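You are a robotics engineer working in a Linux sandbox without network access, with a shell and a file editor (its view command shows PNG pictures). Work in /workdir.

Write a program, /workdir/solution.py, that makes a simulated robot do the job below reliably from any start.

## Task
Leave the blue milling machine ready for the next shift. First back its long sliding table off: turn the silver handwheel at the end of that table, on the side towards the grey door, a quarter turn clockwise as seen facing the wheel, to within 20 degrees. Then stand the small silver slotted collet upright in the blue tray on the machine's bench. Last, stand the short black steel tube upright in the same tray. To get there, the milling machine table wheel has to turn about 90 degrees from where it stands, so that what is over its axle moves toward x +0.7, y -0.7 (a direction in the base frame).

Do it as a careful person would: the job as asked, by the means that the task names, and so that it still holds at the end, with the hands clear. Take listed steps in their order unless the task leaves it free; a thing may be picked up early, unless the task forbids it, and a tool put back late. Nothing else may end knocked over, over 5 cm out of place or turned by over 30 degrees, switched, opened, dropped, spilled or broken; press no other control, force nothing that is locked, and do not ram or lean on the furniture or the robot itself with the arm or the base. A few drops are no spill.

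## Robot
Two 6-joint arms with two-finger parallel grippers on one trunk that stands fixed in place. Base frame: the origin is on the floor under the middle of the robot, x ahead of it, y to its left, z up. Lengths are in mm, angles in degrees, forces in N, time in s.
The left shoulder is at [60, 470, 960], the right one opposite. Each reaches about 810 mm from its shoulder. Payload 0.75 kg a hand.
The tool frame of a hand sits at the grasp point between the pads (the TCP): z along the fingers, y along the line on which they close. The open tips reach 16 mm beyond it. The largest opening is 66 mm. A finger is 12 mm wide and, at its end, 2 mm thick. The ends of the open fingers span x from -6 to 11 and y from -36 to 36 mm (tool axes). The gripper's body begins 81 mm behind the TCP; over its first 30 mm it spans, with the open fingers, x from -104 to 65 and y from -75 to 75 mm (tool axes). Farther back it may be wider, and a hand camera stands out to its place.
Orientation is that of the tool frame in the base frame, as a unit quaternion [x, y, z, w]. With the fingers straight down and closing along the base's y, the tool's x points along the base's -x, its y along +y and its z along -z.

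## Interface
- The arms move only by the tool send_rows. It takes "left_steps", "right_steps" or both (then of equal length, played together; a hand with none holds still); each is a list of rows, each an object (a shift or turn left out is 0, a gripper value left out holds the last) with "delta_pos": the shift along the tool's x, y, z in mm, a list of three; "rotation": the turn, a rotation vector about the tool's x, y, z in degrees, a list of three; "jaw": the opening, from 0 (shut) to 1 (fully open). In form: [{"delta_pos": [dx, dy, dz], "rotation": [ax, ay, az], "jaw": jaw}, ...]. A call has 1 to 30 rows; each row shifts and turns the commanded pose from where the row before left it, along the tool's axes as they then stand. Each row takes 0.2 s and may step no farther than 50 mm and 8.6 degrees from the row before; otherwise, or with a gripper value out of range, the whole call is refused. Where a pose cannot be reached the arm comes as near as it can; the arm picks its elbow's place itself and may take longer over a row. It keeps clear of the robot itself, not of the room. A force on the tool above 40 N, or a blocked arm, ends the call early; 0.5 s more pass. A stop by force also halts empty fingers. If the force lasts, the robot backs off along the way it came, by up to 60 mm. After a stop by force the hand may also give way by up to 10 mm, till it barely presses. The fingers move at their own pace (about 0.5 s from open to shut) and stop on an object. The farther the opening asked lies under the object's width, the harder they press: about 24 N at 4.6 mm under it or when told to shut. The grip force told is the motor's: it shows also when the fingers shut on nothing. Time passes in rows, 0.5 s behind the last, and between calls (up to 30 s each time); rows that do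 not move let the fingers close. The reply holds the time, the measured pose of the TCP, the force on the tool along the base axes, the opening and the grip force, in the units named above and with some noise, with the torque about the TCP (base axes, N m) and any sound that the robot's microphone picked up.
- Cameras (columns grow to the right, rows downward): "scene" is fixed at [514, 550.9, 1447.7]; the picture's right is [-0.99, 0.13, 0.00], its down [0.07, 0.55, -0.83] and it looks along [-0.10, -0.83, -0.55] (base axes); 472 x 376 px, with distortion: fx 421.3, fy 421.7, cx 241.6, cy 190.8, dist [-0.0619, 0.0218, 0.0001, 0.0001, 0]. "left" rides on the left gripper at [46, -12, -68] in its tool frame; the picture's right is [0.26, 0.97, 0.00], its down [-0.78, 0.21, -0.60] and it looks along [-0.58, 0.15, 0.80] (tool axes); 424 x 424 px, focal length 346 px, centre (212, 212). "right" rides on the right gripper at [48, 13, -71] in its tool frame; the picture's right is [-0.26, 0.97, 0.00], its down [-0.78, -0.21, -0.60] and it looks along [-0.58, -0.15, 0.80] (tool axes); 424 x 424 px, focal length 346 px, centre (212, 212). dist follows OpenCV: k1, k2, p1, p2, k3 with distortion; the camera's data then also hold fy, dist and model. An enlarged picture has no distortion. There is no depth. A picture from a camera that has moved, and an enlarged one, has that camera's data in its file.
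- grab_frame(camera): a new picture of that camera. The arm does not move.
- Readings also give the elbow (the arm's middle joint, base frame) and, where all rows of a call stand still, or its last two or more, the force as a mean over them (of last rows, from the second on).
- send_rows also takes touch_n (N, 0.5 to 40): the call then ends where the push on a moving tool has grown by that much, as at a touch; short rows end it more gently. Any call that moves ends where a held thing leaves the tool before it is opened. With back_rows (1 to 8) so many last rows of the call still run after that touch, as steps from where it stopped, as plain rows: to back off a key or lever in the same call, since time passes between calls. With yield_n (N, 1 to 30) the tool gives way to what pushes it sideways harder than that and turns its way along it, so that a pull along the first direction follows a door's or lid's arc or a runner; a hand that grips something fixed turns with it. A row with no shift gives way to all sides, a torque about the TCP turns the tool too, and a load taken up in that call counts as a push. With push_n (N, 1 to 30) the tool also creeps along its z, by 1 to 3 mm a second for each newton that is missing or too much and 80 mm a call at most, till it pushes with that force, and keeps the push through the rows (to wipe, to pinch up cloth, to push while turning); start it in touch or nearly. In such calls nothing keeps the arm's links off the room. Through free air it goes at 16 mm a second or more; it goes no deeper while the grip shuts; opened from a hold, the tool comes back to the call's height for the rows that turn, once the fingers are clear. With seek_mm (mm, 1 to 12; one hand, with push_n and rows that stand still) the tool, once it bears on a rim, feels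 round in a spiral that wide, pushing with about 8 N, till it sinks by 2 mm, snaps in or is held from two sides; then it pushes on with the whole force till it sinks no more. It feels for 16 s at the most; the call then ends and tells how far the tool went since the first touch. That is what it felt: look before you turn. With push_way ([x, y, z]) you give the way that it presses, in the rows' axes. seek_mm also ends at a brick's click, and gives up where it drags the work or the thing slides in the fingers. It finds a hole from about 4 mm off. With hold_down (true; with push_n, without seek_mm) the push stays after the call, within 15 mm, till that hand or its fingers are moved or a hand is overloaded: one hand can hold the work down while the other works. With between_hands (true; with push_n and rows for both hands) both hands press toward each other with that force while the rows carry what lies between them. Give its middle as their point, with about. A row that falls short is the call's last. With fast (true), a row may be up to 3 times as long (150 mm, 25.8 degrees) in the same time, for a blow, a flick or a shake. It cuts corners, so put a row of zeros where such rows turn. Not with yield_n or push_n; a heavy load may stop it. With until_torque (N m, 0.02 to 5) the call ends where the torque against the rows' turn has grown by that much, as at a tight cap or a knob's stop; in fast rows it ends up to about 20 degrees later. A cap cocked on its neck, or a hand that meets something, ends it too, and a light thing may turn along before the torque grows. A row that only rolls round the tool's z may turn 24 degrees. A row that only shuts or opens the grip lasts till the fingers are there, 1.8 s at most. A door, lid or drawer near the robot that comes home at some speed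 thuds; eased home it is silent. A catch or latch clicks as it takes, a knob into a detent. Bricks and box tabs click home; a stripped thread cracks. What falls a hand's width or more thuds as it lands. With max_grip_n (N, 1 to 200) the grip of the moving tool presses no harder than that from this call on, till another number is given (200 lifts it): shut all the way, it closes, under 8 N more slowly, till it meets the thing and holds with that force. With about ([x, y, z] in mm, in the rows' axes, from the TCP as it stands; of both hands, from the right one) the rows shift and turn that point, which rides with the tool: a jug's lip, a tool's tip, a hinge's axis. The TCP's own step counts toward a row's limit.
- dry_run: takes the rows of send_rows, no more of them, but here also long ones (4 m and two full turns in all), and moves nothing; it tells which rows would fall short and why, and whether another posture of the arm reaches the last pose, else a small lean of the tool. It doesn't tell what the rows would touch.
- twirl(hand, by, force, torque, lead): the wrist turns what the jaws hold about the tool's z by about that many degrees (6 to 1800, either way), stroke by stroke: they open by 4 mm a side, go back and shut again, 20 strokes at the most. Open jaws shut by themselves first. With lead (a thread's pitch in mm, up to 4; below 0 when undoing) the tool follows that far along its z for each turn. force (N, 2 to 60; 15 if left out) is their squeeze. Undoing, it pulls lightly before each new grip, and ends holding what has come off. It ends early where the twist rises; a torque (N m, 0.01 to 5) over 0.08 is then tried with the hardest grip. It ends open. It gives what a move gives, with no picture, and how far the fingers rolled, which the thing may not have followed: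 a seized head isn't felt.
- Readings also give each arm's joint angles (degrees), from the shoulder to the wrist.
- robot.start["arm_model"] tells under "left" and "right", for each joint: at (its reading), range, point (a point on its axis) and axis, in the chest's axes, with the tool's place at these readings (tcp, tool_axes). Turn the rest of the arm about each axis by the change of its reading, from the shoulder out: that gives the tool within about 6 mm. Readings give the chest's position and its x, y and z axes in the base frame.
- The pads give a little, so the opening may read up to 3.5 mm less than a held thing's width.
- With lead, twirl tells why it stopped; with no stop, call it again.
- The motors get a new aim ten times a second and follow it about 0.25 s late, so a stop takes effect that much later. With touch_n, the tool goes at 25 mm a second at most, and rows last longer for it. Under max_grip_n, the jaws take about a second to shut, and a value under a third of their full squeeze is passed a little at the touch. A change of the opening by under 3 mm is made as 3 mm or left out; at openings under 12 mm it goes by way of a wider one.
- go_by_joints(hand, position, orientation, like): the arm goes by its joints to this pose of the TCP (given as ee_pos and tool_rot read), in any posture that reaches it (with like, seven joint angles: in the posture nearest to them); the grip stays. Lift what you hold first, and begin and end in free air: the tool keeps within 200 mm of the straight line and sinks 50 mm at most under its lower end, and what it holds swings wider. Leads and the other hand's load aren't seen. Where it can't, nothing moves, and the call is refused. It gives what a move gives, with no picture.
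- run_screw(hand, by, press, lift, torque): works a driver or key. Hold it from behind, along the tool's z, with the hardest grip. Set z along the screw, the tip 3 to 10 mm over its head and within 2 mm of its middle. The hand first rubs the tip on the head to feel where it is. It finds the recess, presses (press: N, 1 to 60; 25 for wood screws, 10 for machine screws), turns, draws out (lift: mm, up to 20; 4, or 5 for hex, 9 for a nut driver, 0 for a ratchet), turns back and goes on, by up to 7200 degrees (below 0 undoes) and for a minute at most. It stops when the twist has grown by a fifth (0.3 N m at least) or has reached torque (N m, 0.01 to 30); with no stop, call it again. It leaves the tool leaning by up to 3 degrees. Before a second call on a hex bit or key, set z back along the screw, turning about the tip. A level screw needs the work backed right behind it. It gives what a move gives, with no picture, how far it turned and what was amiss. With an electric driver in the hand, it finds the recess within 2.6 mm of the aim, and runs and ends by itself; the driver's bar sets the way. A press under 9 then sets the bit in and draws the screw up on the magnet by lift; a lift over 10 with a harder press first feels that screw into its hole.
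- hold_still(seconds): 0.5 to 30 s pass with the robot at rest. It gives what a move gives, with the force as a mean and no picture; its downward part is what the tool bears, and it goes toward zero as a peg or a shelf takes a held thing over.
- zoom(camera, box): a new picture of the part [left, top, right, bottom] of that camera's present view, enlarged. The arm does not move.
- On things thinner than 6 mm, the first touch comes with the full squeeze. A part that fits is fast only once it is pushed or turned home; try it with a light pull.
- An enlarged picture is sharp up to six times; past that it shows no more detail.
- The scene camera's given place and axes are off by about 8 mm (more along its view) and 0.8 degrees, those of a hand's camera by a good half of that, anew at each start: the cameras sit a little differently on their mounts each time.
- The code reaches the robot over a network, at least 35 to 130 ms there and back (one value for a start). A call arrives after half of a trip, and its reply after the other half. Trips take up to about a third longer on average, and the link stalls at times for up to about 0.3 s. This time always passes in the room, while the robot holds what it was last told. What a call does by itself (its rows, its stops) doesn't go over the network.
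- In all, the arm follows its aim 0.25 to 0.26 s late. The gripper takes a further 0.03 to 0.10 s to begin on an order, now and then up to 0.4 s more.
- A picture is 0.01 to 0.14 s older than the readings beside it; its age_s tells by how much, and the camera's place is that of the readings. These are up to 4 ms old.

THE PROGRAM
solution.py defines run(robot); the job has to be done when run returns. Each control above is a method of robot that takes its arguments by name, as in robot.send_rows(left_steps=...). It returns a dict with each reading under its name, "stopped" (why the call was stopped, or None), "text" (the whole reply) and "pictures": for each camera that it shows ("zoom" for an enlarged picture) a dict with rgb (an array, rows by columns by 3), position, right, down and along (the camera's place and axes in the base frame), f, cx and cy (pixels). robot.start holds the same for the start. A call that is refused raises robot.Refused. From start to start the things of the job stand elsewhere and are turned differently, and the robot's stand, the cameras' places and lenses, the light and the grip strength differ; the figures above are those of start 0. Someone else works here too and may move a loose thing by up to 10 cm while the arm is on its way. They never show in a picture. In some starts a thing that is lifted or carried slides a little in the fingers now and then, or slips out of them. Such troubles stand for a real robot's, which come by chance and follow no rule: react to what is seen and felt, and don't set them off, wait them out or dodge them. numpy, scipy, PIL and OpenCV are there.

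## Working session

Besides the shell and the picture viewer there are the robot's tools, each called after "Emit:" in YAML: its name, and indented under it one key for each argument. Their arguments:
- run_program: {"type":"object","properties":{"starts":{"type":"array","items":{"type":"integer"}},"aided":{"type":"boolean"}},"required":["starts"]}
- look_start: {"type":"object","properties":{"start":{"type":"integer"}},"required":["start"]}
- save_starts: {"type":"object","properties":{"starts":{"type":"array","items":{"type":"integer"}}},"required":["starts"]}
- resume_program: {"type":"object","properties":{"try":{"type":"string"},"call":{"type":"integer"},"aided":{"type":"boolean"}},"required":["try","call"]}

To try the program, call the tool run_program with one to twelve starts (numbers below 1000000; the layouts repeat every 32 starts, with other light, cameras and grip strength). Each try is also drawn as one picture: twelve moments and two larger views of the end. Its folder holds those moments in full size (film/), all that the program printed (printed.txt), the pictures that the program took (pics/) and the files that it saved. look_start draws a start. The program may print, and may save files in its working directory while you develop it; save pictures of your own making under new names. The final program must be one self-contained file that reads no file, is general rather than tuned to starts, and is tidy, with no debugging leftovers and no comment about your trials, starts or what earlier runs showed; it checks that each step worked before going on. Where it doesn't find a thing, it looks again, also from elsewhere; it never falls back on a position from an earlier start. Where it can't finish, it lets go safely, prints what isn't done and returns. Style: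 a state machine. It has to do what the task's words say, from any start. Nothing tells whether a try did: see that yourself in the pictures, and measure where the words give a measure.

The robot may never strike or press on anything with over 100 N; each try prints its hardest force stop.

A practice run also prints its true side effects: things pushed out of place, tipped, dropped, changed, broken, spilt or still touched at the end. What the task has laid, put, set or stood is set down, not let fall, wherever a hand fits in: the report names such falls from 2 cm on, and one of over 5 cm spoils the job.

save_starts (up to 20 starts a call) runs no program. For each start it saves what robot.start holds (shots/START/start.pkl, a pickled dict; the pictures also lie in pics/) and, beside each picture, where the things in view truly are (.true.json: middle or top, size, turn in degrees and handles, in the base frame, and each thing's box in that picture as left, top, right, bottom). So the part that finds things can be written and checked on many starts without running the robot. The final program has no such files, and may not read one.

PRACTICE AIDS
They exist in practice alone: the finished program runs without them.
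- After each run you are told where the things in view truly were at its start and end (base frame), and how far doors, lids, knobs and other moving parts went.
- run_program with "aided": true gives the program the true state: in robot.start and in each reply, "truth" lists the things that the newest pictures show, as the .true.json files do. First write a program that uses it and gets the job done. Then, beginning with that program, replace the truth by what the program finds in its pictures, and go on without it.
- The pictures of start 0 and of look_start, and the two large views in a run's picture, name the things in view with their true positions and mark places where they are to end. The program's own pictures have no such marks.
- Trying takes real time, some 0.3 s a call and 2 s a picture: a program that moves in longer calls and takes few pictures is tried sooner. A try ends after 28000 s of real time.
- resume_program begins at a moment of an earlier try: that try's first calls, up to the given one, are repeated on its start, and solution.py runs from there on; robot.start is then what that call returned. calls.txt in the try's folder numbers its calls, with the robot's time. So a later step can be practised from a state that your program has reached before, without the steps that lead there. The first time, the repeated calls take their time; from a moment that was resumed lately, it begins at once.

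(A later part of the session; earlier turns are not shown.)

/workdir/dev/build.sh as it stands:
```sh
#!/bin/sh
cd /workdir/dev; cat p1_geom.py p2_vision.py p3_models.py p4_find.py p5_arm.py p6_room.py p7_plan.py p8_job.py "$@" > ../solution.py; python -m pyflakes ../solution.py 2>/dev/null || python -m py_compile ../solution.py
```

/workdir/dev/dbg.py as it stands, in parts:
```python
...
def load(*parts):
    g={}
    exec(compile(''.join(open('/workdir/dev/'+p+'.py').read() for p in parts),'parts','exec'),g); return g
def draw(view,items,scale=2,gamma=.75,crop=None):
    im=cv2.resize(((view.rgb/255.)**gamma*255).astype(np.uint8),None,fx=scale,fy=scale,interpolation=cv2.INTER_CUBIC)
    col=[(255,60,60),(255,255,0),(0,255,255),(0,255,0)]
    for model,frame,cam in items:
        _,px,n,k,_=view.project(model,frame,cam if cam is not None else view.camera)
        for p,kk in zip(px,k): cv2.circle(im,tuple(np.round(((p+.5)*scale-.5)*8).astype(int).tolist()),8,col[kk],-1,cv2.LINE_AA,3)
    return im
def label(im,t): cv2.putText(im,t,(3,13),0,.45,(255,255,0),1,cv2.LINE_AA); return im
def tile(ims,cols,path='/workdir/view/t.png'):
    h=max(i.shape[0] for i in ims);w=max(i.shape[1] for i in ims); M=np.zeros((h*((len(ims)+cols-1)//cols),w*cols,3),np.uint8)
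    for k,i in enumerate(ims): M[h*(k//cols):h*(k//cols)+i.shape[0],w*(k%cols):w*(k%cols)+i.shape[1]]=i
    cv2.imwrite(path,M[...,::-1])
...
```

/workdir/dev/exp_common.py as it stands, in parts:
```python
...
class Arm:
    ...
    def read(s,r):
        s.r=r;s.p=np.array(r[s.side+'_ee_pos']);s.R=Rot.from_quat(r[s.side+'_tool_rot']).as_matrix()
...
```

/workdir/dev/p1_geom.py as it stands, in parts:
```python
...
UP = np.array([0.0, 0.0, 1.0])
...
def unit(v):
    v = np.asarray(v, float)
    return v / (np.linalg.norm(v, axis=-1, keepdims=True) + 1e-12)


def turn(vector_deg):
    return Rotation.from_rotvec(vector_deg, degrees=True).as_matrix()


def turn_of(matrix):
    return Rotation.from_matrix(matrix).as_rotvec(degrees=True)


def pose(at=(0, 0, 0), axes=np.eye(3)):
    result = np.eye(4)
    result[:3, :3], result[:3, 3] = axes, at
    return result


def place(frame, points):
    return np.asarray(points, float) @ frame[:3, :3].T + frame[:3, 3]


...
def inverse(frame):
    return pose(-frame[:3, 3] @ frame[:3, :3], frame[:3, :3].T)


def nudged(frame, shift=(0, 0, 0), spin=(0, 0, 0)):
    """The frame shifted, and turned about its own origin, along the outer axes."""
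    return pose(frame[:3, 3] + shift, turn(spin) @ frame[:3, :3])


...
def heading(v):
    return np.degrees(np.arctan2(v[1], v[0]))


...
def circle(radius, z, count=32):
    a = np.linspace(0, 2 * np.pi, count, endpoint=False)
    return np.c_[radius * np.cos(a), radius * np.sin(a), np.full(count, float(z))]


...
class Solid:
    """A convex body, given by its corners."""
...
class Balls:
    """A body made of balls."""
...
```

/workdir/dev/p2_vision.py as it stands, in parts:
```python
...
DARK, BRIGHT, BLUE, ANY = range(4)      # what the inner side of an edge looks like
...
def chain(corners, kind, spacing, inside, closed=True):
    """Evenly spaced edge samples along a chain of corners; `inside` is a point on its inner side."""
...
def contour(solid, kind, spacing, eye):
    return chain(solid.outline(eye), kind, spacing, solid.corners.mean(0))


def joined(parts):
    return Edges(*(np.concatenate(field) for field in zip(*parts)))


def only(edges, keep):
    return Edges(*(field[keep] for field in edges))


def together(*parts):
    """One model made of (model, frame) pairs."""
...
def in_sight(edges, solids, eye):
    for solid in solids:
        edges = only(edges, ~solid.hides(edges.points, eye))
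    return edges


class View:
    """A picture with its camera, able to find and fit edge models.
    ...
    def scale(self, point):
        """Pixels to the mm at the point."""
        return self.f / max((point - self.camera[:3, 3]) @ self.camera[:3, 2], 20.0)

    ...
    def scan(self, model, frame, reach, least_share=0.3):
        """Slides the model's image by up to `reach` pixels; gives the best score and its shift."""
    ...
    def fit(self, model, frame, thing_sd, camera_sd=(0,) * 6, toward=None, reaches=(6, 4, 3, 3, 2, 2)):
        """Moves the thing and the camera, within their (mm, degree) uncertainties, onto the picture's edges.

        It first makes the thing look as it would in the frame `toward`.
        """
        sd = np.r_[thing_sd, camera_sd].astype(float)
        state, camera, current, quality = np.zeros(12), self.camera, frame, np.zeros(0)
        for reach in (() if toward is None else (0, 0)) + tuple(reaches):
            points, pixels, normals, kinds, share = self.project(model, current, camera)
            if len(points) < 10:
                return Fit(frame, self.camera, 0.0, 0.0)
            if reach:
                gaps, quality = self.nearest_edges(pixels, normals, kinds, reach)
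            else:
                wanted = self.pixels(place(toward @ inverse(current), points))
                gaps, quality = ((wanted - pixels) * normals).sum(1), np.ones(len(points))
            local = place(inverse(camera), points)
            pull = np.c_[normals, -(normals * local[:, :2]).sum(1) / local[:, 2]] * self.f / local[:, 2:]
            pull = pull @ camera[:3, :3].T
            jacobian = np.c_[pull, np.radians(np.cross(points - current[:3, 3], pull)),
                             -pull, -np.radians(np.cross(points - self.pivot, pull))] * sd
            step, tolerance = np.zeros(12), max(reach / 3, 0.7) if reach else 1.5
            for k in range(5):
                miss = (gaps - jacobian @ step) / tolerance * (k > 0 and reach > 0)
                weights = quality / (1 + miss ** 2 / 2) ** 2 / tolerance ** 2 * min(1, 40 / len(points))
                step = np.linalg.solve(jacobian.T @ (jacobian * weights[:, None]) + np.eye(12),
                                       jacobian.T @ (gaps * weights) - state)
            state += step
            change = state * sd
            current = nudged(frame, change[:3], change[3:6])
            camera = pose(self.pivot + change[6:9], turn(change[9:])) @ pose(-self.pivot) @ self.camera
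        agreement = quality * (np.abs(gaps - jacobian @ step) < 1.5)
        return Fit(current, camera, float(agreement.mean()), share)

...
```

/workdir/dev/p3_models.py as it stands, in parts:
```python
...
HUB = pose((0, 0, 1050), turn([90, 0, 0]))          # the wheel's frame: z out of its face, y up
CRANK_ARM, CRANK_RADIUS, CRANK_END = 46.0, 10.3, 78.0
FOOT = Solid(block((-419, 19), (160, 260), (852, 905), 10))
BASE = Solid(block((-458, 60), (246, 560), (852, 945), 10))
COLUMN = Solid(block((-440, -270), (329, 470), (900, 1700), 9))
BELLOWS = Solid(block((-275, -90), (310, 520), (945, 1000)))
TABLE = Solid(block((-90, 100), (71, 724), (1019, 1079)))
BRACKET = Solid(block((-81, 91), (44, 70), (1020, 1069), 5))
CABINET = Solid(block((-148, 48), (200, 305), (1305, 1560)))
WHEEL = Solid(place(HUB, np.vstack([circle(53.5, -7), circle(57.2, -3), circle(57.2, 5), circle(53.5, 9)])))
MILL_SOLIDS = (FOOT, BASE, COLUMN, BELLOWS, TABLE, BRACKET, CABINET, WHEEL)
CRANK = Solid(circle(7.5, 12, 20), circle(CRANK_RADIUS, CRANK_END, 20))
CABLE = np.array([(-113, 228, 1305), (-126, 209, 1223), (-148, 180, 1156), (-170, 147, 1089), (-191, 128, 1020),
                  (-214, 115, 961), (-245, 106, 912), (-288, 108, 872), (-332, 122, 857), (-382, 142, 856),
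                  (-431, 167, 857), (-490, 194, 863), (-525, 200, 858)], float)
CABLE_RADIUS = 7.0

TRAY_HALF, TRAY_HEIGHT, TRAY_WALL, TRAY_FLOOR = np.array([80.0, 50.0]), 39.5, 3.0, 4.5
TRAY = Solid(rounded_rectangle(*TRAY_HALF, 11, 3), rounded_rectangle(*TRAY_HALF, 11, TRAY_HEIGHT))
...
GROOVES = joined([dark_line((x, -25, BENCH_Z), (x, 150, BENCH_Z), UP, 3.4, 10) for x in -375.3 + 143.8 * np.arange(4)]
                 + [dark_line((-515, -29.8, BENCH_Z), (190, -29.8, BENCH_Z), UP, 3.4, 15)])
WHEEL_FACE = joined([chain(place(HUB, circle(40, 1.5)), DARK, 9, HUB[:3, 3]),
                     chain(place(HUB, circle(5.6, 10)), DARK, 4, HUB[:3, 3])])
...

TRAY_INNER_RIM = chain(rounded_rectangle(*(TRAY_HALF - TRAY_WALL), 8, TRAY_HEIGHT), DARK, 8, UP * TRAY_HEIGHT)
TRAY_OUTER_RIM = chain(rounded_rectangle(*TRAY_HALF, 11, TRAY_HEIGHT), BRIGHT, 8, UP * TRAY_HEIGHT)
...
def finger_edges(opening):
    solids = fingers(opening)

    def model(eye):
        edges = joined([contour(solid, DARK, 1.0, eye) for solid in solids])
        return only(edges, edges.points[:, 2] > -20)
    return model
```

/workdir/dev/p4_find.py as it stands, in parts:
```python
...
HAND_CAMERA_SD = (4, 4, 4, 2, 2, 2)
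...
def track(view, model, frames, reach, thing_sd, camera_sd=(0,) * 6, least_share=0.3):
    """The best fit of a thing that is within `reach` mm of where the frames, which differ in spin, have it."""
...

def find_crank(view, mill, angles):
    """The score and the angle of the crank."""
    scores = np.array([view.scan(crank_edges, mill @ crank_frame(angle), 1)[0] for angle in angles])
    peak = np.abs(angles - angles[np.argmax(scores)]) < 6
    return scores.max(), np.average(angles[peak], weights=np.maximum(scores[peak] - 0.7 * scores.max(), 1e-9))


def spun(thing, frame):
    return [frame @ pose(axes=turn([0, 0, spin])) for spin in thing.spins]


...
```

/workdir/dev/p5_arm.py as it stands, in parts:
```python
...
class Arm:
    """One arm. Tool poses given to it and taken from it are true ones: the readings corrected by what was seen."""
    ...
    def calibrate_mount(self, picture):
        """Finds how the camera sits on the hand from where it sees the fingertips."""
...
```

View /workdir/view/t.png

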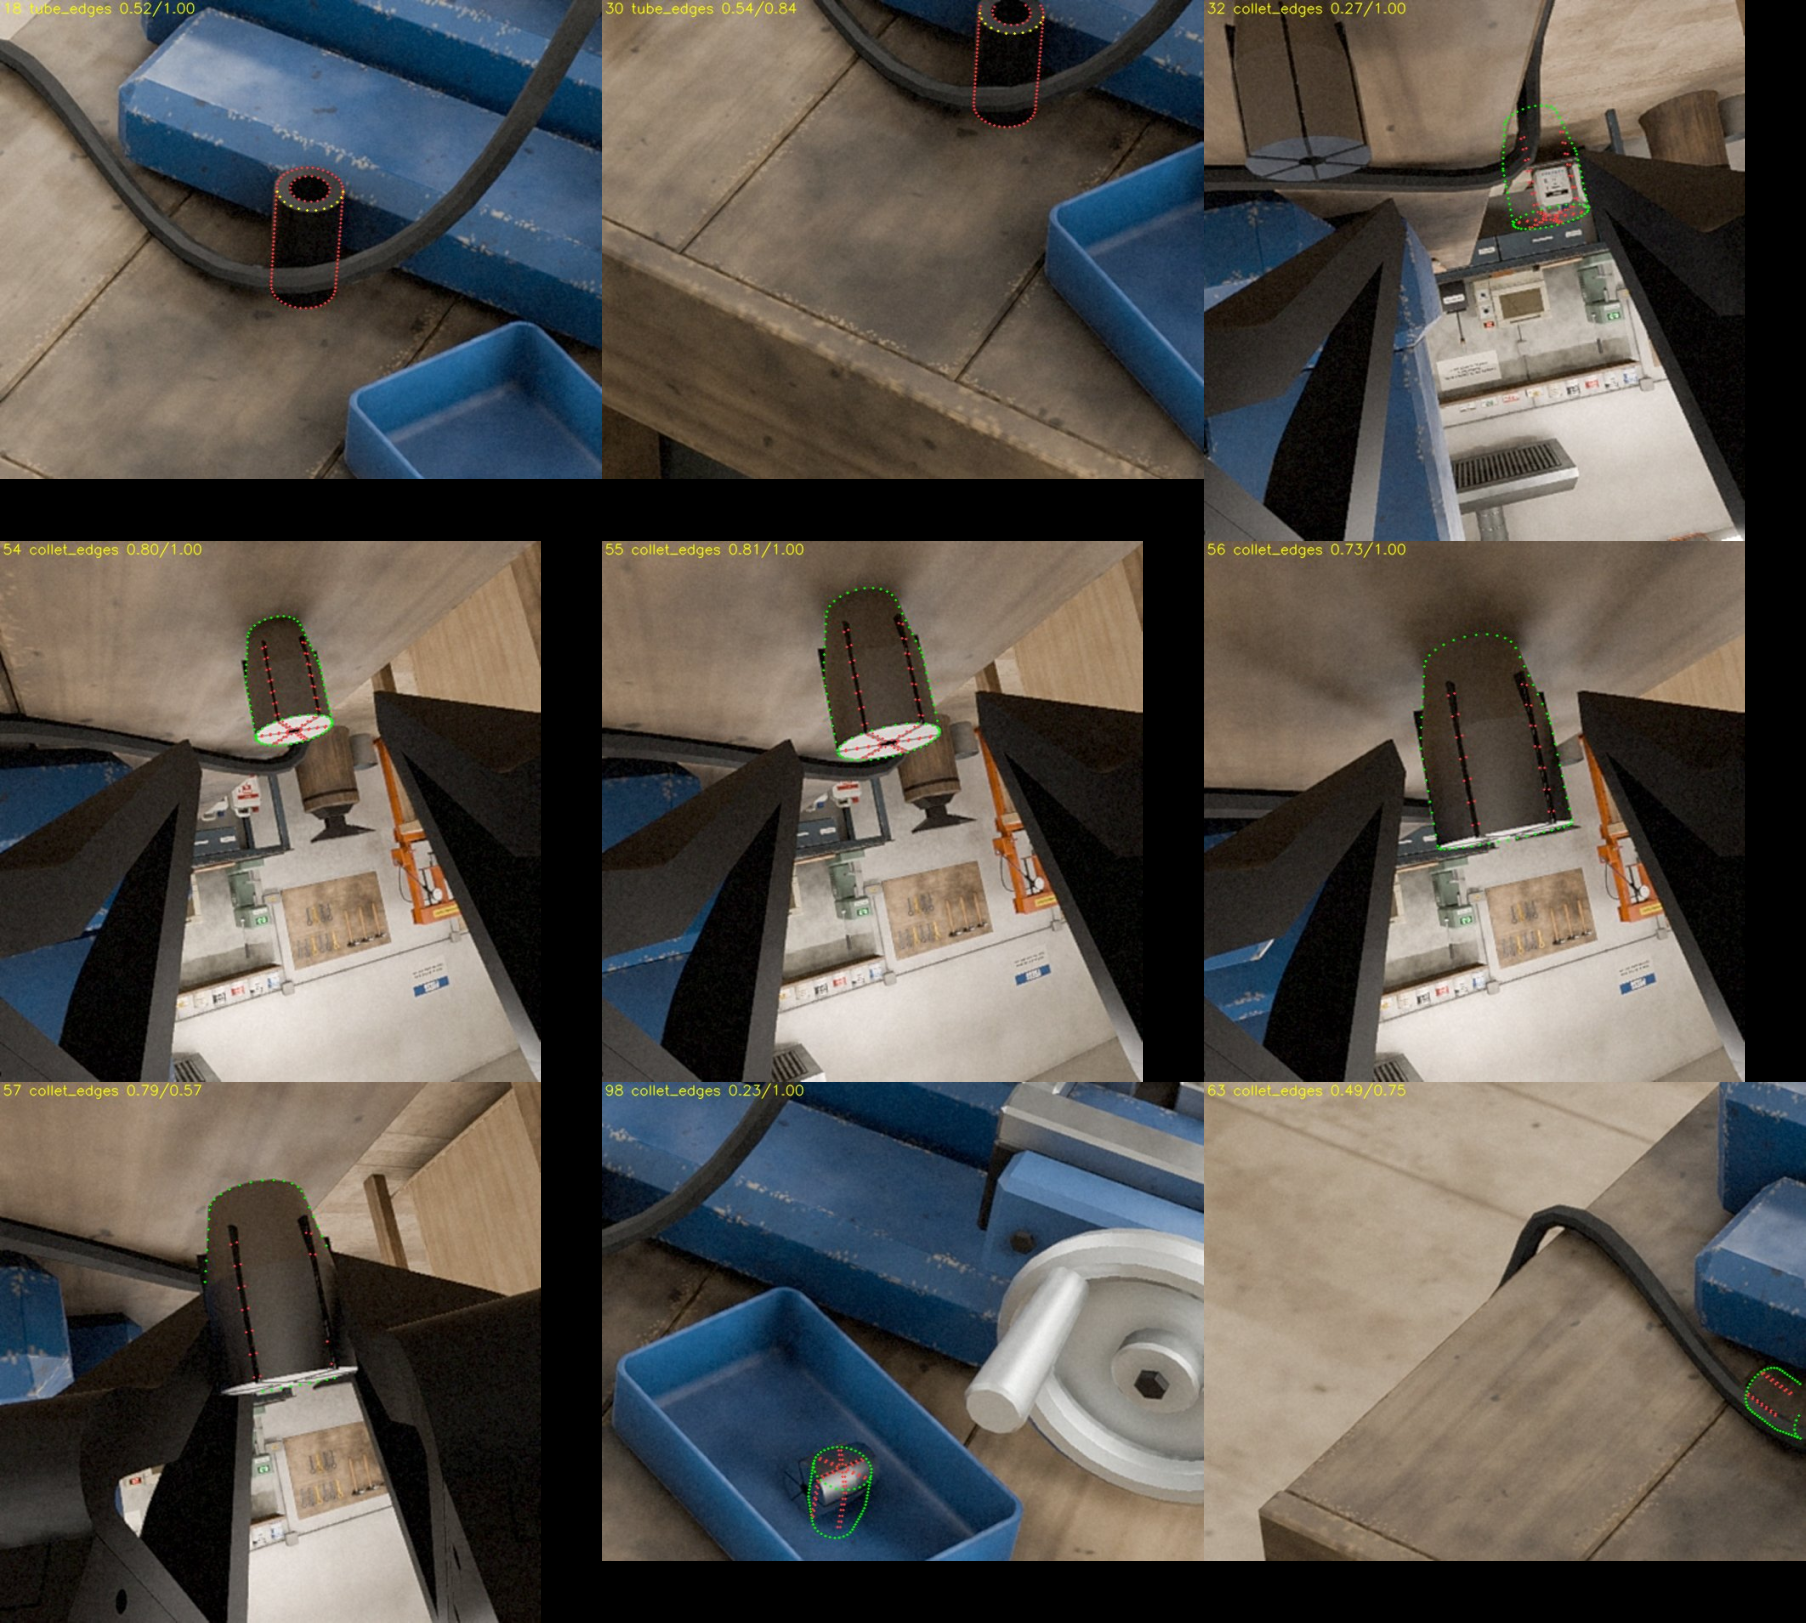

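```bash
cd /workdir/dev; cat dbg.py; ls ../runs/014_start22/pics | head -20; cat ../runs/014_start22/pics/000_right.json; ls ../shots | wc -l; ls ../shots/22; head -12 ../runs/014_start22/log.txt | cut -c1-200
```

```text
import sys,pickle,json,glob,os
import numpy as np, cv2
np.set_printoptions(suppress=True,linewidth=200,precision=2)
def load(*parts):
    g={}
    exec(compile(''.join(open('/workdir/dev/'+p+'.py').read() for p in parts),'parts','exec'),g); return g
def draw(view,items,scale=2,gamma=.75,crop=None):
    im=cv2.resize(((view.rgb/255.)**gamma*255).astype(np.uint8),None,fx=scale,fy=scale,interpolation=cv2.INTER_CUBIC)
    col=[(255,60,60),(255,255,0),(0,255,255),(0,255,0)]
    for model,frame,cam in items:
        _,px,n,k,_=view.project(model,frame,cam if cam is not None else view.camera)
        for p,kk in zip(px,k): cv2.circle(im,tuple(np.round(((p+.5)*scale-.5)*8).astype(int).tolist()),8,col[kk],-1,cv2.LINE_AA,3)
    return im
def label(im,t): cv2.putText(im,t,(3,13),0,.45,(255,255,0),1,cv2.LINE_AA); return im
def tile(ims,cols,path='/workdir/view/t.png'):
    h=max(i.shape[0] for i in ims);w=max(i.shape[1] for i in ims); M=np.zeros((h*((len(ims)+cols-1)//cols),w*cols,3),np.uint8)
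    for k,i in enumerate(ims): M[h*(k//cols):h*(k//cols)+i.shape[0],w*(k%cols):w*(k%cols)+i.shape[1]]=i
    cv2.imwrite(path,M[...,::-1])
def truth(s):
    T={}
    for ss in (s%32,s%32+32):
      for c in ['scene','left','right']:
        f=f'/workdir/shots/{ss}/pics/000_{c}.true.json'
        if os.path.exists(f):
            for t in json.load(open(f))['things']: T.setdefault(t['name'],t)
    return T
def true_poses(s):
    from scipy.spatial.transform import Rotation as R
    T=truth(s); w=T['milling machine table wheel']
    def P(at,yaw):
        M=np.eye(4);M[:3,:3]=R.from_euler('z',yaw,degrees=True).as_matrix();M[:3,3]=at;return M
    o=dict(mill=P([w['pivot'][0],w['pivot'][1],0],np.degrees(np.arctan2(w['axis'][1],w['axis'][0]))-90))
    tr=T['out tray']; o['tray']=P([tr['top'][0],tr['top'][1],tr['top'][2]-4],tr['yaw'])
    o['collet']=P(T['collet']['centre'],T['collet']['yaw']); o['tube']=P(T['steel spacer']['centre'],0)
    return o
000_left.json
000_left.png
000_right.json
000_right.png
000_scene.json
000_scene.png
002_right.json
002_right.png
005_left.json
005_left.png
006_scene.json
006_scene.png
009_right.json
009_right.png
011_right.json
011_right.png
014_right.json
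014_right.png
031_right.json
031_right.png
{"position": [165.0, -680.0, 1200.7], "right": [0.2579, 0.966, 0.0174], "down": [0.7841, -0.2197, 0.5805], "along": [0.5646, -0.1361, -0.8141], "f": 345.7, "cx": 212.0, "cy": 212.0, "age_s": 0.027}40
pics
start.pkl
PARK cpu 0 err [0. 0. 0.] [0. 0. 0.] mount 0.00
      t 3.2 r 12 at [ 180.  -650.1 1108.2] q [-55. 106.  96.  -1.  98.   1.] lead [-0.2  0.5  0.4  0.1 -0.4  0.1] F [ 6. -9.  9.] 66.0 0.1 [-0.0] 
      t 6.8 l 13 at [ 162.1  279.7 1109.6] q [-61. 107.  96.  -1.  98.   0.] lead [-0.2 -0.   0.3  0.  -0.1  0.3] F [ 5. -8.  9.] 66.0 0.1 [-0.0] 
FIND_MILL cpu 1 err [0. 0. 0.] [0. 0. 0.] mount 0.76
  mill [ 744.9 -337.4    0. ] -45.844406223166494
READ_WHEEL cpu 9 err [0. 0. 0.] [0. 0. 0.] mount 0.76
      t 21.2 r 26 at [ 590.4 -415.1 1100.1] q [ -3.  71.  74.  33.  47. -46.] lead [ 0.   0.  -0.3  1.1 -0.7 -0.6] F [-15.   0.  -6.] 66.0 0.0 [-0.0] 
    #1 track model 0.63/0.26 at [ 766.3 -322.5 1050. ] moved [21.4 14.9  0. ] [0. 0. 0.] hand [-2.7 -1.9  6.5] [-1.3  0.  -0.8]
    #2 crank 0.77 -124.2
GRIP_CRANK cpu 10 err [-2.7 -0.3 -6.7] [ 1.4  0.7 -0.3] mount 0.76
      t 25.5 r 11 at [ 660.7 -338.4 1053.7] q [ 18.  51.  53. -24.  50. -27.] lead [-0.1  0.6  0.1  0.6 -0.6  0.2] F [-20.  -8.  -7.] 66.0 0.1 [-0.0] 
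    #3 track model 0.68/0.86 at [ 765.9 -322.7 1050. ] moved [-0.4 -0.2  0. ] [0. 0. 0.] hand [0.2 0.1 6.3] [ 0.  -0.9  0.1]
```

```bash
cd /workdir/dev; cat > t12.py <<'E'
from dbg import *
g=load('p1_geom','p2_vision','p3_models','p4_find','p5_arm'); globals().update(g)
def pic(path):
    p=json.load(open(path+'.json')); p['rgb']=cv2.imread(path+'.png')[...,::-1].copy(); return p
class R: pass
ims=[]
run=sys.argv[1]; s=int(run.split('start')[1])
r=R(); r.start=pickle.load(open(f'/workdir/shots/{s}/start.pkl','rb'))
for f in sorted(glob.glob(f'/workdir/runs/{run}/pics/*_right.png'))[:int(sys.argv[2])]:
    a=Arm(r,'right'); p=pic(f[:-4]); a.opening=66
    a.calibrate_mount(p)
    d=inverse(a.given_mount)@a.mount
    print(os.path.basename(f),'%.2f'%a.mount_score,d[:3,3],turn_of(d[:3,:3]), a.mount[:3,3])
    v=View(p,a.mount)
    if len(ims)<6: ims.append(label(draw(v,[(finger_edges(66),np.eye(4),None)],1.4,.5),os.path.basename(f)))
tile(ims,3)
E
python t12.py 014_start22 9
```

```text
000_right.png 0.53 [ -4.26   4.23 -11.  ] [-0.26 -0.08  0.17] [ 51.52   9.69 -81.44]
002_right.png 0.76 [-2.15 -2.27  8.67] [-0.16 -0.57  0.57] [ 44.66  10.1  -61.79]
009_right.png 0.59 [-6.13  2.63 -2.47] [-0.11 -0.09 -0.05] [ 48.31   6.92 -73.64]
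011_right.png 0.65 [-7.38  2.09 -1.75] [-0.12  0.54 -0.61] [ 48.64   5.72 -72.74]
014_right.png 0.66 [-7.55  2.32 -1.82] [ 0.04  0.62 -0.66] [ 48.54   5.51 -72.94]
031_right.png 0.60 [-7.25  2.46 -2.64] [-0.01  0.4  -0.69] [ 48.83   5.9  -73.67]
033_right.png 0.70 [-7.33  2.08 -2.3 ] [-0.16  0.51 -0.65] [ 48.95   5.85 -73.17]
037_right.png 0.73 [-7.58  2.21 -2.49] [-0.13  0.62 -0.72] [ 49.02   5.61 -73.4 ]
051_right.png 0.59 [-7.24  2.42 -2.33] [ 0.03  0.38 -0.73] [ 48.68   5.87 -73.4 ]
```

View /workdir/view/t.png

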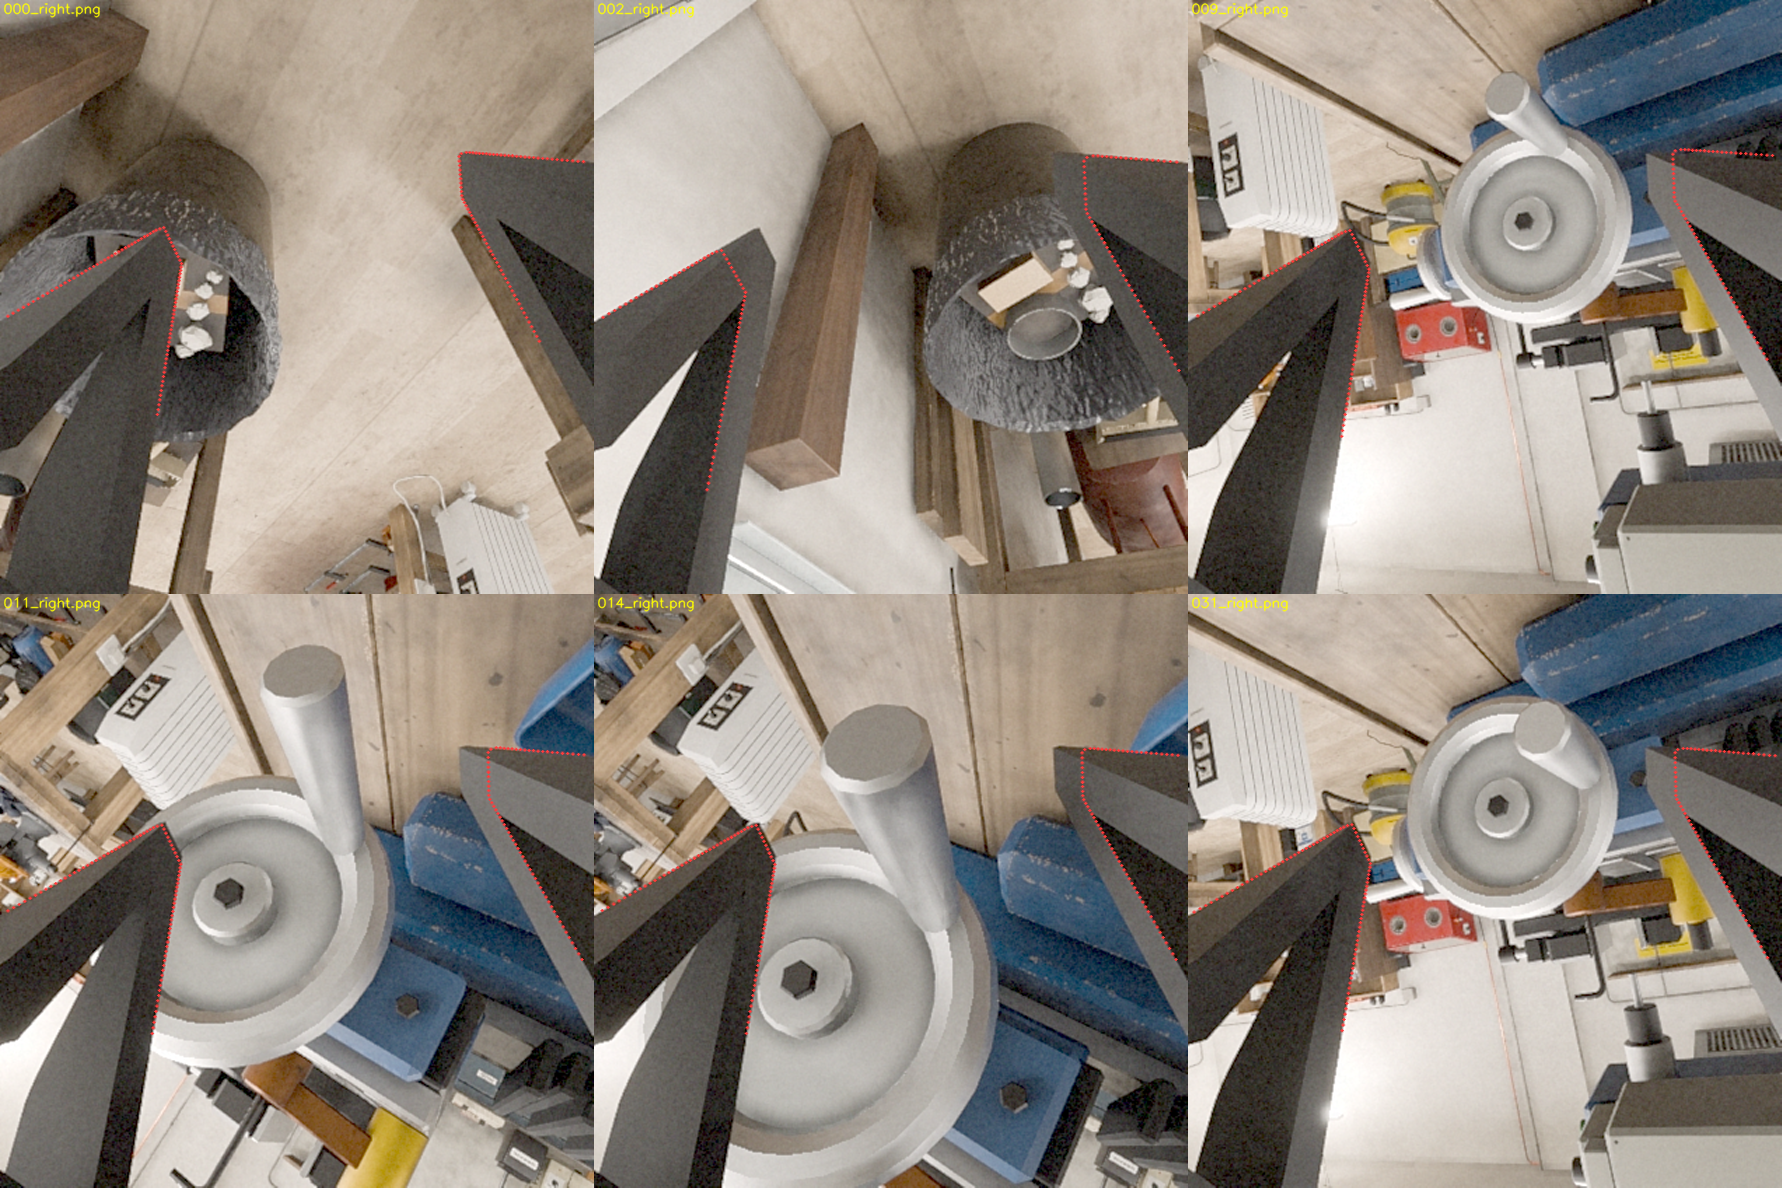

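```bash
cd /workdir/dev; cat > t13.py <<'E'
from dbg import *
import time
g=load('p1_geom','p2_vision','p3_models','p4_find','p5_arm'); globals().update(g)
def pic(path):
    p=json.load(open(path+'.json')); p['rgb']=cv2.imread(path+'.png')[...,::-1].copy(); return p
class R: pass
def calib(a,p,brightest):
    rgb=np.maximum(brightest,0.55*np.median(brightest)).astype(np.uint8)
    view, model = View({**p,'rgb':np.dstack([rgb]*3)}, a.given_mount), finger_edges(66)
    guesses = [pose(a.given_mount[:3, 2] * depth) for depth in np.arange(-22, 22.1, 0.7)]
    (s, shift), guess = max(((view.scan(model, guess, 70), guess) for guess in guesses), key=lambda s: s[0][0])
    guess = nudged(guess, a.given_mount[:3, :2] @ shift / view.scale(guess[:3,3]+UP * 10))
    fit = view.fit(model, guess, (3, 3, 3, 0.5, 0.5, 0.5), reaches=(8, 6, 4, 3, 2, 2))
    return fit,view,s
ims=[]
for run in sys.argv[1:]:
  s=int(run.split('start')[1])
  r=R(); r.start=pickle.load(open(f'/workdir/shots/{s}/start.pkl','rb'))
  for side in ('right','left'):
    a=Arm(r,side); B=0
    for k,f in enumerate(sorted(glob.glob(f'/workdir/runs/{run}/pics/*_{side}.png'))[:5]):
        p=pic(f[:-4]); B=np.maximum(B,p['rgb'].max(2))
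        t=time.time(); fit,view,sc=calib(a,p,B); mount=inverse(fit.pose)@a.given_mount
        d=inverse(a.given_mount)@mount
        print(run,os.path.basename(f),'%.2f %.2f'%(sc,fit.score),d[:3,3],turn_of(d[:3,:3]),'%.2fs'%(time.time()-t))
        if k in (1,3) and side=='right' or k==1: ims.append(label(draw(view,[(finger_edges(66),fit.pose,None)],1,1),run+side+str(k)))
tile(ims,4)
E
python t13.py 014_start22 014_start30 014_start9 014_start6
```

```text
014_start22 000_right.png 0.38 0.40 [ 6.37 -2.12 13.74] [0.32 0.52 0.54] 0.18s
014_start22 002_right.png 0.50 0.60 [ -4.42   4.36 -11.57] [-0.28 -0.05  0.29] 0.19s
014_start22 009_right.png 0.58 0.68 [ -4.29   4.37 -11.55] [-0.27 -0.1   0.28] 0.19s
014_start22 011_right.png 0.65 0.77 [ -4.16   4.33 -11.48] [-0.27 -0.15  0.28] 0.20s
014_start22 014_right.png 0.64 0.77 [ -4.24   4.33 -11.51] [-0.28 -0.12  0.29] 0.18s
014_start22 000_left.png 0.79 0.84 [ 3.04 -0.63  4.5 ] [-0.19 -0.14  0.12] 0.19s
014_start22 005_left.png 0.78 0.83 [ 3.01 -0.59  4.33] [-0.22 -0.13  0.12] 0.19s
014_start30 000_right.png 0.69 0.72 [ 0.   -0.67 -0.4 ] [-0.09 -0.28  0.33] 0.19s
014_start30 002_right.png 0.78 0.82 [ 0.38 -0.64 -0.05] [ 0.02 -0.44  0.35] 0.18s
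014_start30 009_right.png 0.81 0.85 [ 0.16 -0.66  0.04] [ 0.01 -0.35  0.34] 0.18s
014_start30 012_right.png 0.78 0.83 [-0.   -0.55 -0.04] [ 0.04 -0.25  0.3 ] 0.19s
014_start30 014_right.png 0.79 0.82 [ 0.02 -0.55 -0.04] [ 0.04 -0.27  0.3 ] 0.19s
014_start30 000_left.png 0.80 0.88 [-2.99  0.39  1.7 ] [-0.07 -0.15 -0.67] 0.20s
014_start30 005_left.png 0.78 0.86 [-2.97  0.47  1.49] [-0.09 -0.18 -0.68] 0.19s
014_start9 000_right.png 0.59 0.57 [ 1.33  3.72 -0.95] [-0.16 -0.03 -0.29] 0.19s
014_start9 002_right.png 0.62 0.62 [ 1.3   3.76 -0.85] [-0.12 -0.01 -0.29] 0.20s
014_start9 009_right.png 0.69 0.71 [ 1.49  3.81 -0.65] [-0.06 -0.12 -0.34] 0.19s
014_start9 011_right.png 0.69 0.72 [ 1.52  3.81 -0.64] [-0.06 -0.13 -0.34] 0.18s
014_start9 014_right.png 0.76 0.82 [ 1.44  3.76 -0.62] [-0.07 -0.08 -0.34] 0.20s
014_start9 000_left.png 0.58 0.62 [-5.06 -2.3   3.36] [ 0.09 -0.04 -0.13] 0.17s
014_start9 005_left.png 0.60 0.64 [-4.44 -2.16  3.35] [ 0.13 -0.36 -0.11] 0.18s
014_start6 000_right.png 0.40 0.36 [4.62 4.5  8.2 ] [0.07 0.26 0.46] 0.19s
014_start6 002_right.png 0.62 0.77 [3.44 6.44 1.51] [-0.19 -0.12  0.37] 0.19s
014_start6 009_right.png 0.61 0.78 [3.41 6.43 1.47] [-0.22 -0.09  0.39] 0.19s
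014_start6 011_right.png 0.61 0.78 [3.42 6.46 1.47] [-0.19 -0.1   0.39] 0.20s
014_start6 014_right.png 0.63 0.80 [3.42 6.45 1.46] [-0.2 -0.1  0.4] 0.18s
014_start6 000_left.png 0.51 0.57 [ 3.94 -0.15  0.95] [-0.16  0.08 -0.19] 0.18s
014_start6 005_left.png 0.57 0.62 [ 3.86 -0.    0.75] [-0.13  0.09 -0.27] 0.17s
```

View /workdir/view/t.png

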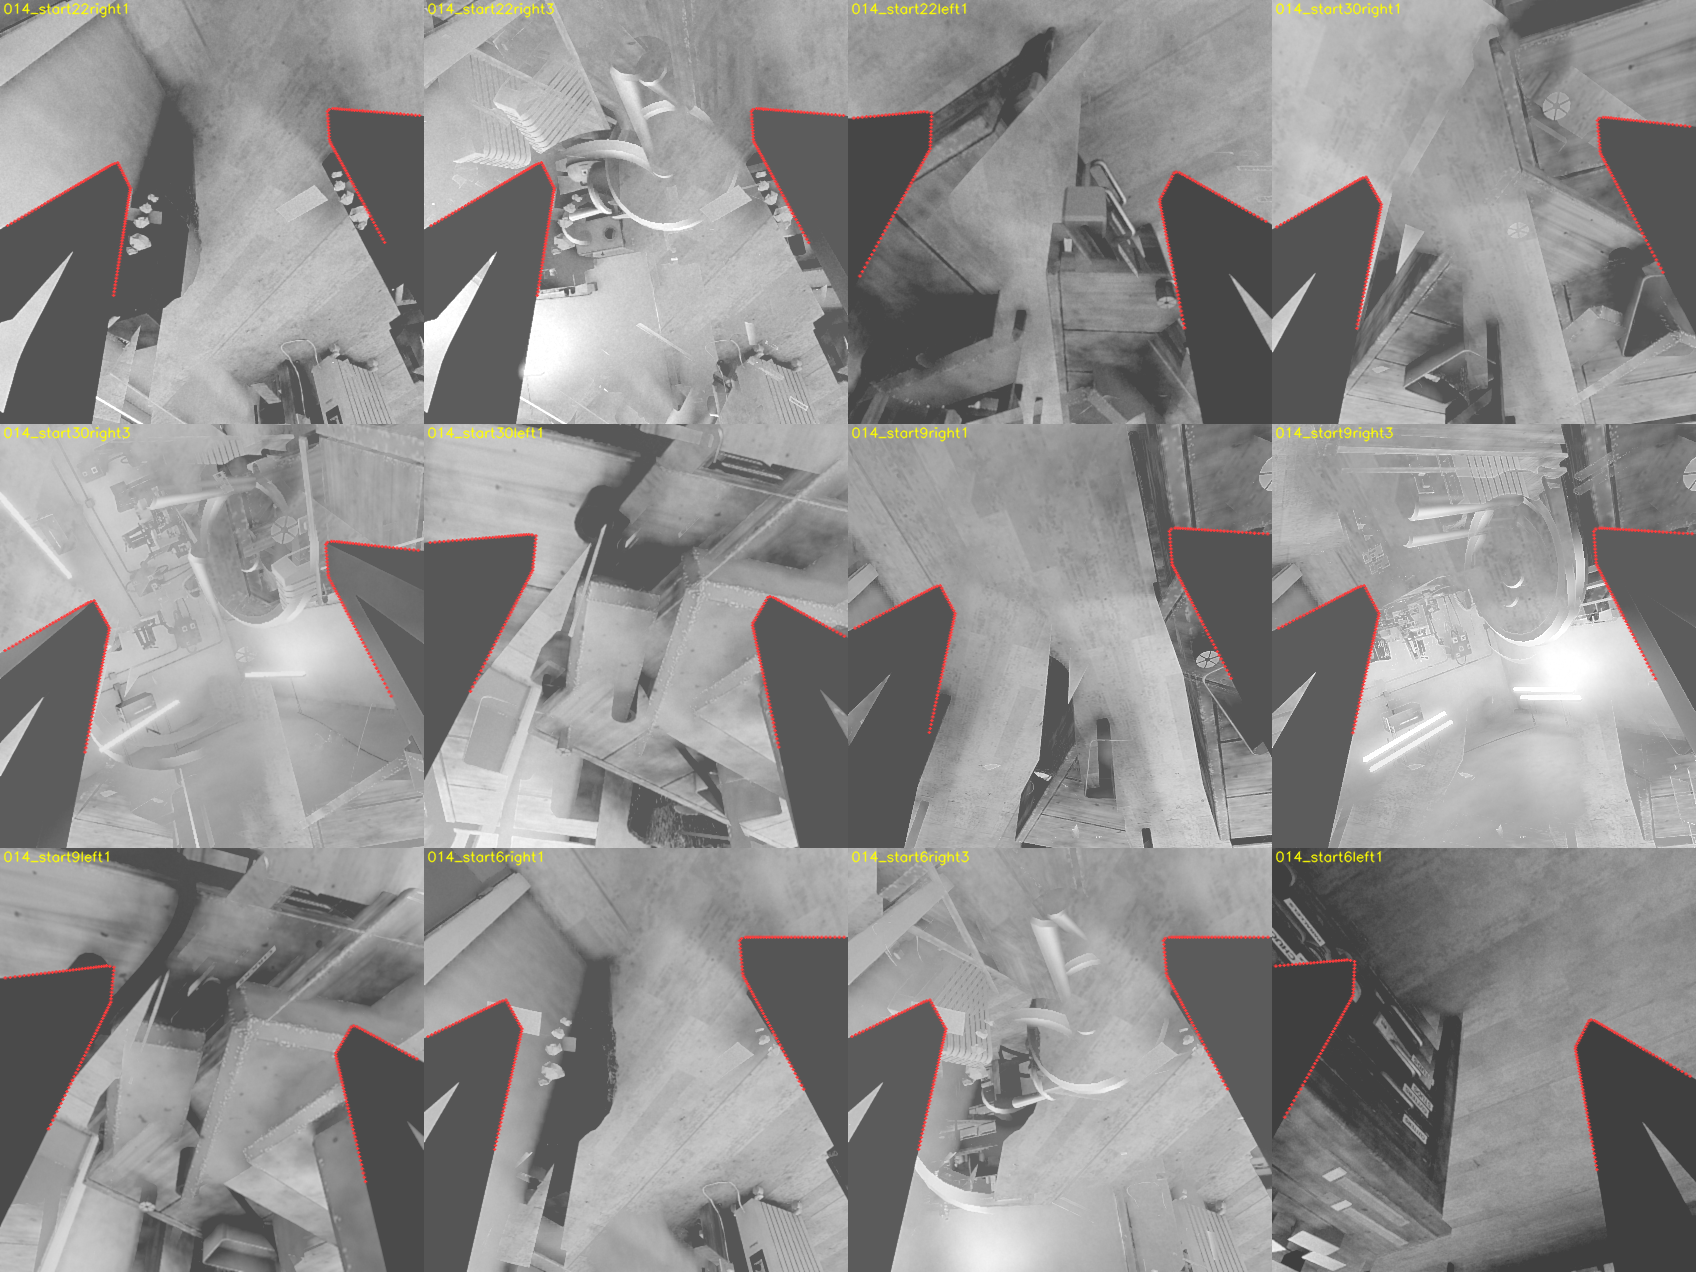

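```bash
cd /workdir/dev; mkdir -p old/v14; cp p*.py log.py old/v14/
python - <<'E'
import re
def sub(f,a,b):
    s=open(f).read(); assert s.count(a)==1,(f,a,s.count(a)); open(f,'w').write(s.replace(a,b))
# vision: the thing's turns are uncertain about its own axes
sub('p2_vision.py','''        It first makes the thing look as it would in the frame `toward`.
''','''        The thing's turns count about its own axes. It first makes the thing look as it would in the frame `toward`.
''')
sub('p2_vision.py','np.radians(np.cross(points - current[:3, 3], pull)),','np.radians(np.cross(points - current[:3, 3], pull)) @ frame[:3, :3],')
sub('p2_vision.py','current = nudged(frame, change[:3], change[3:6])','current = nudged(frame, change[:3], frame[:3, :3] @ change[3:6])')
# models
s=open('p3_models.py').read()
a=s.index('WHEEL = Solid('); b=s.index('CABLE = np')
s=s[:a]+'''RIM = Solid(circle(53.5, -7), circle(57.2, -3), circle(57.2, 5), circle(53.5, 9))
CRANK = Solid(np.vstack([circle(7.5, 12, 20), circle(CRANK_RADIUS, CRANK_END, 20)]) + [CRANK_ARM, 0, 0])
WHEEL = Solid(place(HUB, RIM.corners))
MILL_SOLIDS = (FOOT, BASE, COLUMN, BELLOWS, TABLE, BRACKET, CABINET, WHEEL)
'''+s[b:]
s=s.replace('''CABLE_RADIUS = 7.0
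''','''CABLE_RADIUS = 7.0
CABLE_BALLS = Balls(chain(CABLE, ANY, 8, UP, closed=False).points, CABLE_RADIUS + 1)
''')
a=s.index('WHEEL_FACE ='); b=s.index('TRAY_INNER_RIM =')
s=s[:a]+'''WHEEL_FACE = joined([chain(circle(40, 1.5), DARK, 7, UP), chain(circle(5.6, 10), DARK, 3, UP * 10)])
CRANK_FACE = chain(circle(CRANK_RADIUS - 0.5, CRANK_END) + [CRANK_ARM, 0, 0], ANY, 4, (CRANK_ARM, 0, CRANK_END))


def rim_edges(eye):
    return joined([contour(RIM, ANY, 6, eye)] + [WHEEL_FACE] * int(unit(eye)[2] > 0.3))


def wheel_edges(eye):
    crank = contour(CRANK, ANY, 3, eye)
    return joined([in_sight(rim_edges(eye), [CRANK], eye), only(crank, crank.points[:, 2] > 14)]
                  + [CRANK_FACE] * int(eye[2] > CRANK_END + 30))


def table_end_edges(eye):
    edges = joined([contour(BRACKET, BLUE, 9, eye), contour(TABLE, ANY, 15, eye)])
    edges = in_sight(only(edges, edges.points[:, 1] < 250), (WHEEL, BRACKET, TABLE), eye)
    return joined([edges, in_sight(together((rim_edges, HUB))(eye), (BRACKET, TABLE), eye)])


def mill_edges(eye):
    parts = [GROOVES] + [contour(solid, BLUE, 12, eye) for solid in (FOOT, BASE, COLUMN)]
    return joined([in_sight(joined(parts), MILL_SOLIDS, eye), table_end_edges(eye)])


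def wheel_frame(angle):
    """The wheel's frame on the mill with x toward its crank; the angle counts anticlockwise as seen facing it."""
    return HUB @ pose(axes=turn(UP * angle))


'''+s[b:]
open('p3_models.py','w').write(s)
s=open('p4_find.py').read()
a=s.index('def find_crank'); b=s.index('def spun')
s=s[:a]+s[b:]
open('p4_find.py','w').write(s)
E
cat > t14.py <<'E'
from dbg import *
import time
g=load('p1_geom','p2_vision','p3_models','p4_find','p5_arm'); globals().update(g)
ims=[]
for run in sys.argv[1:]:
    C=pickle.load(open(f'/workdir/runs/{run}/cases.pkl','rb'))
    yaw=float([l for l in open(f'/workdir/runs/{run}/log.txt') if l.startswith('  mill')][0].split()[-1])
    for kind,n,pic,cam,pivot,name,frame,reach,f in C:
        if name!='model': continue
        mill=pose((*frame[:2,3],0),turn(UP*yaw))
        v=View(pic,cam); v.pivot=pivot
        t=time.time()
        fit=track(v,wheel_edges,[mill@wheel_frame(a) for a in range(-180,180,5)],45,(11,11,0,0,0,8),HAND_CAMERA_SD)
        ang=heading((inverse(mill@HUB)@fit.pose)[:3,0]); d=fit.camera@inverse(v.camera)
        print(run,n,'old %.2f new %.2f/%.2f angle %.1f'%(f[2],fit.score,fit.share,ang),(fit.pose-frame)[:3,3],place(d,pivot)-pivot,turn_of(d[:3,:3]),'%.1fs'%(time.time()-t))
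        ims.append(label(draw(v,[(wheel_edges,fit.pose,fit.camera)],.9),'%s %d %.2f %.0f'%(run[4:],n,fit.score,ang)))
tile(ims[:20],5)
E
python t14.py 014_start9 014_start30 014_start22 014_start6
```

```text
014_start9 1 old 0.37 new 0.47/1.00 angle -12.3 [12.44  1.55 -0.  ] [-1.64 -0.21 -4.08] [-1.4   2.26  0.07] 1.6s
014_start9 3 old 0.45 new 0.50/1.00 angle -123.2 [-5.11 -6.66 -0.  ] [ 0.68  0.88 -2.88] [ 1.37  1.09 -1.19] 1.6s
014_start9 5 old 0.56 new 0.52/1.00 angle -123.8 [-4.45  0.38 -0.  ] [ 0.59 -0.05 -0.82] [-0.01  0.1  -2.09] 2.1s
014_start9 6 old 0.54 new 0.44/1.00 angle -123.9 [-0.56 -1.61 -0.  ] [ 0.07  0.21 -0.29] [-0.68 -0.15 -0.77] 2.8s
014_start9 7 old 0.41 new 0.63/1.00 angle -153.4 [ 0.02  0.16 -0.  ] [-0.   -0.02  2.31] [ 0.66 -1.05  1.22] 1.5s
014_start9 9 old 0.59 new 0.60/1.00 angle -153.0 [-1.37  1.34 -0.  ] [ 0.18 -0.18 -1.66] [-0.09  0.22 -1.3 ] 2.0s
014_start9 10 old 0.60 new 0.58/1.00 angle -153.7 [-0.41  0.23 -0.  ] [ 0.05 -0.03  0.11] [-0.03 -0.26 -0.27] 2.5s
014_start9 11 old 0.40 new 0.58/1.00 angle 178.7 [-0.76 -0.53 -0.  ] [0.1  0.07 1.53] [ 0.46 -0.55 -0.29] 1.5s
014_start30 1 old 0.41 new 0.52/1.00 angle -124.3 [-2.68  4.41  0.  ] [ 0.35 -0.58  1.48] [ 3.86 -0.35 -0.09] 1.6s
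014_start30 3 old 0.25 new 0.46/1.00 angle -126.2 [-7.87 14.3   0.  ] [ 1.04 -1.89 -1.84] [ 0.55  0.98 -4.42] 2.6s
014_start30 4 old 0.37 new 0.52/1.00 angle -124.2 [-1.82  0.65  0.  ] [ 0.24 -0.09 -0.31] [-0.04  0.18  0.42] 1.6s
014_start30 6 old 0.49 new 0.48/1.00 angle -127.0 [-6.17 14.9   0.  ] [ 0.82 -1.97 -1.32] [ 0.58  0.72 -3.98] 2.6s
014_start30 7 old 0.47 new 0.44/1.00 angle -125.5 [ 2.08 -2.16  0.  ] [-0.27  0.29  0.92] [-0.79 -0.29 -0.78] 3.1s
014_start30 8 old 0.40 new 0.48/1.00 angle -177.4 [-1.47 -8.88  0.  ] [0.19 1.17 6.87] [ 1.37 -3.57  1.62] 1.5s
014_start30 10 old 0.50 new 0.54/1.00 angle -178.7 [-3.76 12.31  0.  ] [ 0.5  -1.63 -1.65] [-0.22  0.8  -3.97] 2.1s
014_start30 11 old 0.55 new 0.55/1.00 angle -177.5 [ 1.23 -3.35  0.  ] [-0.16  0.44  1.39] [ 0.21 -0.6   1.07] 2.7s
014_start30 12 old 0.46 new 0.55/1.00 angle 141.5 [ 0.91 -0.69  0.  ] [-0.12  0.09  3.74] [ 1.96 -1.76  2.63] 1.9s
014_start22 1 old 0.63 new 0.67/1.00 angle -125.8 [22.   13.67 -0.  ] [-2.91 -1.81  4.03] [-0.78 -0.49 -1.35] 1.6s
014_start22 3 old 0.68 new 0.59/1.00 angle -124.2 [-0.69 -0.9  -0.  ] [0.09 0.12 5.81] [-0.63 -1.1  -0.03] 2.8s
014_start22 4 old 0.61 new 0.53/0.95 angle -123.8 [-0.51  0.53 -0.  ] [ 0.07 -0.07 -0.25] [ 0.27 -0.1   0.31] 3.4s
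014_start22 5 old 0.63 new 0.65/1.00 angle -178.2 [ 0.14 -3.51 -0.  ] [-0.02  0.46 -4.25] [ 0.09  1.6  -0.13] 1.5s
014_start22 7 old 0.62 new 0.63/1.00 angle -175.4 [ 0.37 -1.29 -0.  ] [-0.05  0.17  1.97] [-0.59 -0.93  0.2 ] 1.9s
014_start22 8 old 0.60 new 0.54/1.00 angle -177.3 [ 0.16  0.64 -0.  ] [-0.02 -0.09 -0.49] [ 0.08 -0.11 -0.2 ] 2.6s
014_start22 9 old 0.64 new 0.70/1.00 angle 139.7 [ 0.1  -2.71 -0.  ] [-0.01  0.36 -2.35] [ 0.11  0.72 -0.35] 1.5s
014_start6 1 old 0.62 new 0.65/1.00 angle -124.7 [4.74 5.34 0.  ] [-0.63 -0.71  0.96] [-1.04  0.69 -1.23] 1.5s
014_start6 3 old 0.56 new 0.58/1.00 angle -126.5 [-0.79  0.17  0.  ] [ 0.1  -0.02  2.2 ] [-0.35 -0.09 -0.9 ] 2.5s
014_start6 4 old 0.62 new 0.53/0.92 angle -125.2 [-0.55 -0.98  0.  ] [ 0.07  0.13 -0.5 ] [ 0.11 -0.   -0.13] 3.3s
014_start6 5 old 0.63 new 0.58/1.00 angle -170.0 [ 0.87 -3.73  0.  ] [-0.12  0.49 -0.21] [-0.69  0.98 -0.24] 1.5s
014_start6 7 old 0.58 new 0.54/1.00 angle -168.9 [-0.19  0.99  0.  ] [ 0.03 -0.13  2.18] [-0.72 -0.17 -0.49] 2.5s
014_start6 8 old 0.60 new 0.48/1.00 angle -168.7 [ 0.76 -1.37  0.  ] [-0.1   0.18  0.86] [-1.92  0.86 -0.77] 2.9s
014_start6 9 old 0.67 new 0.62/1.00 angle 145.6 [-1.29 -1.28  0.  ] [ 0.17  0.17 -1.99] [0.7  0.08 0.2 ] 1.5s
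```

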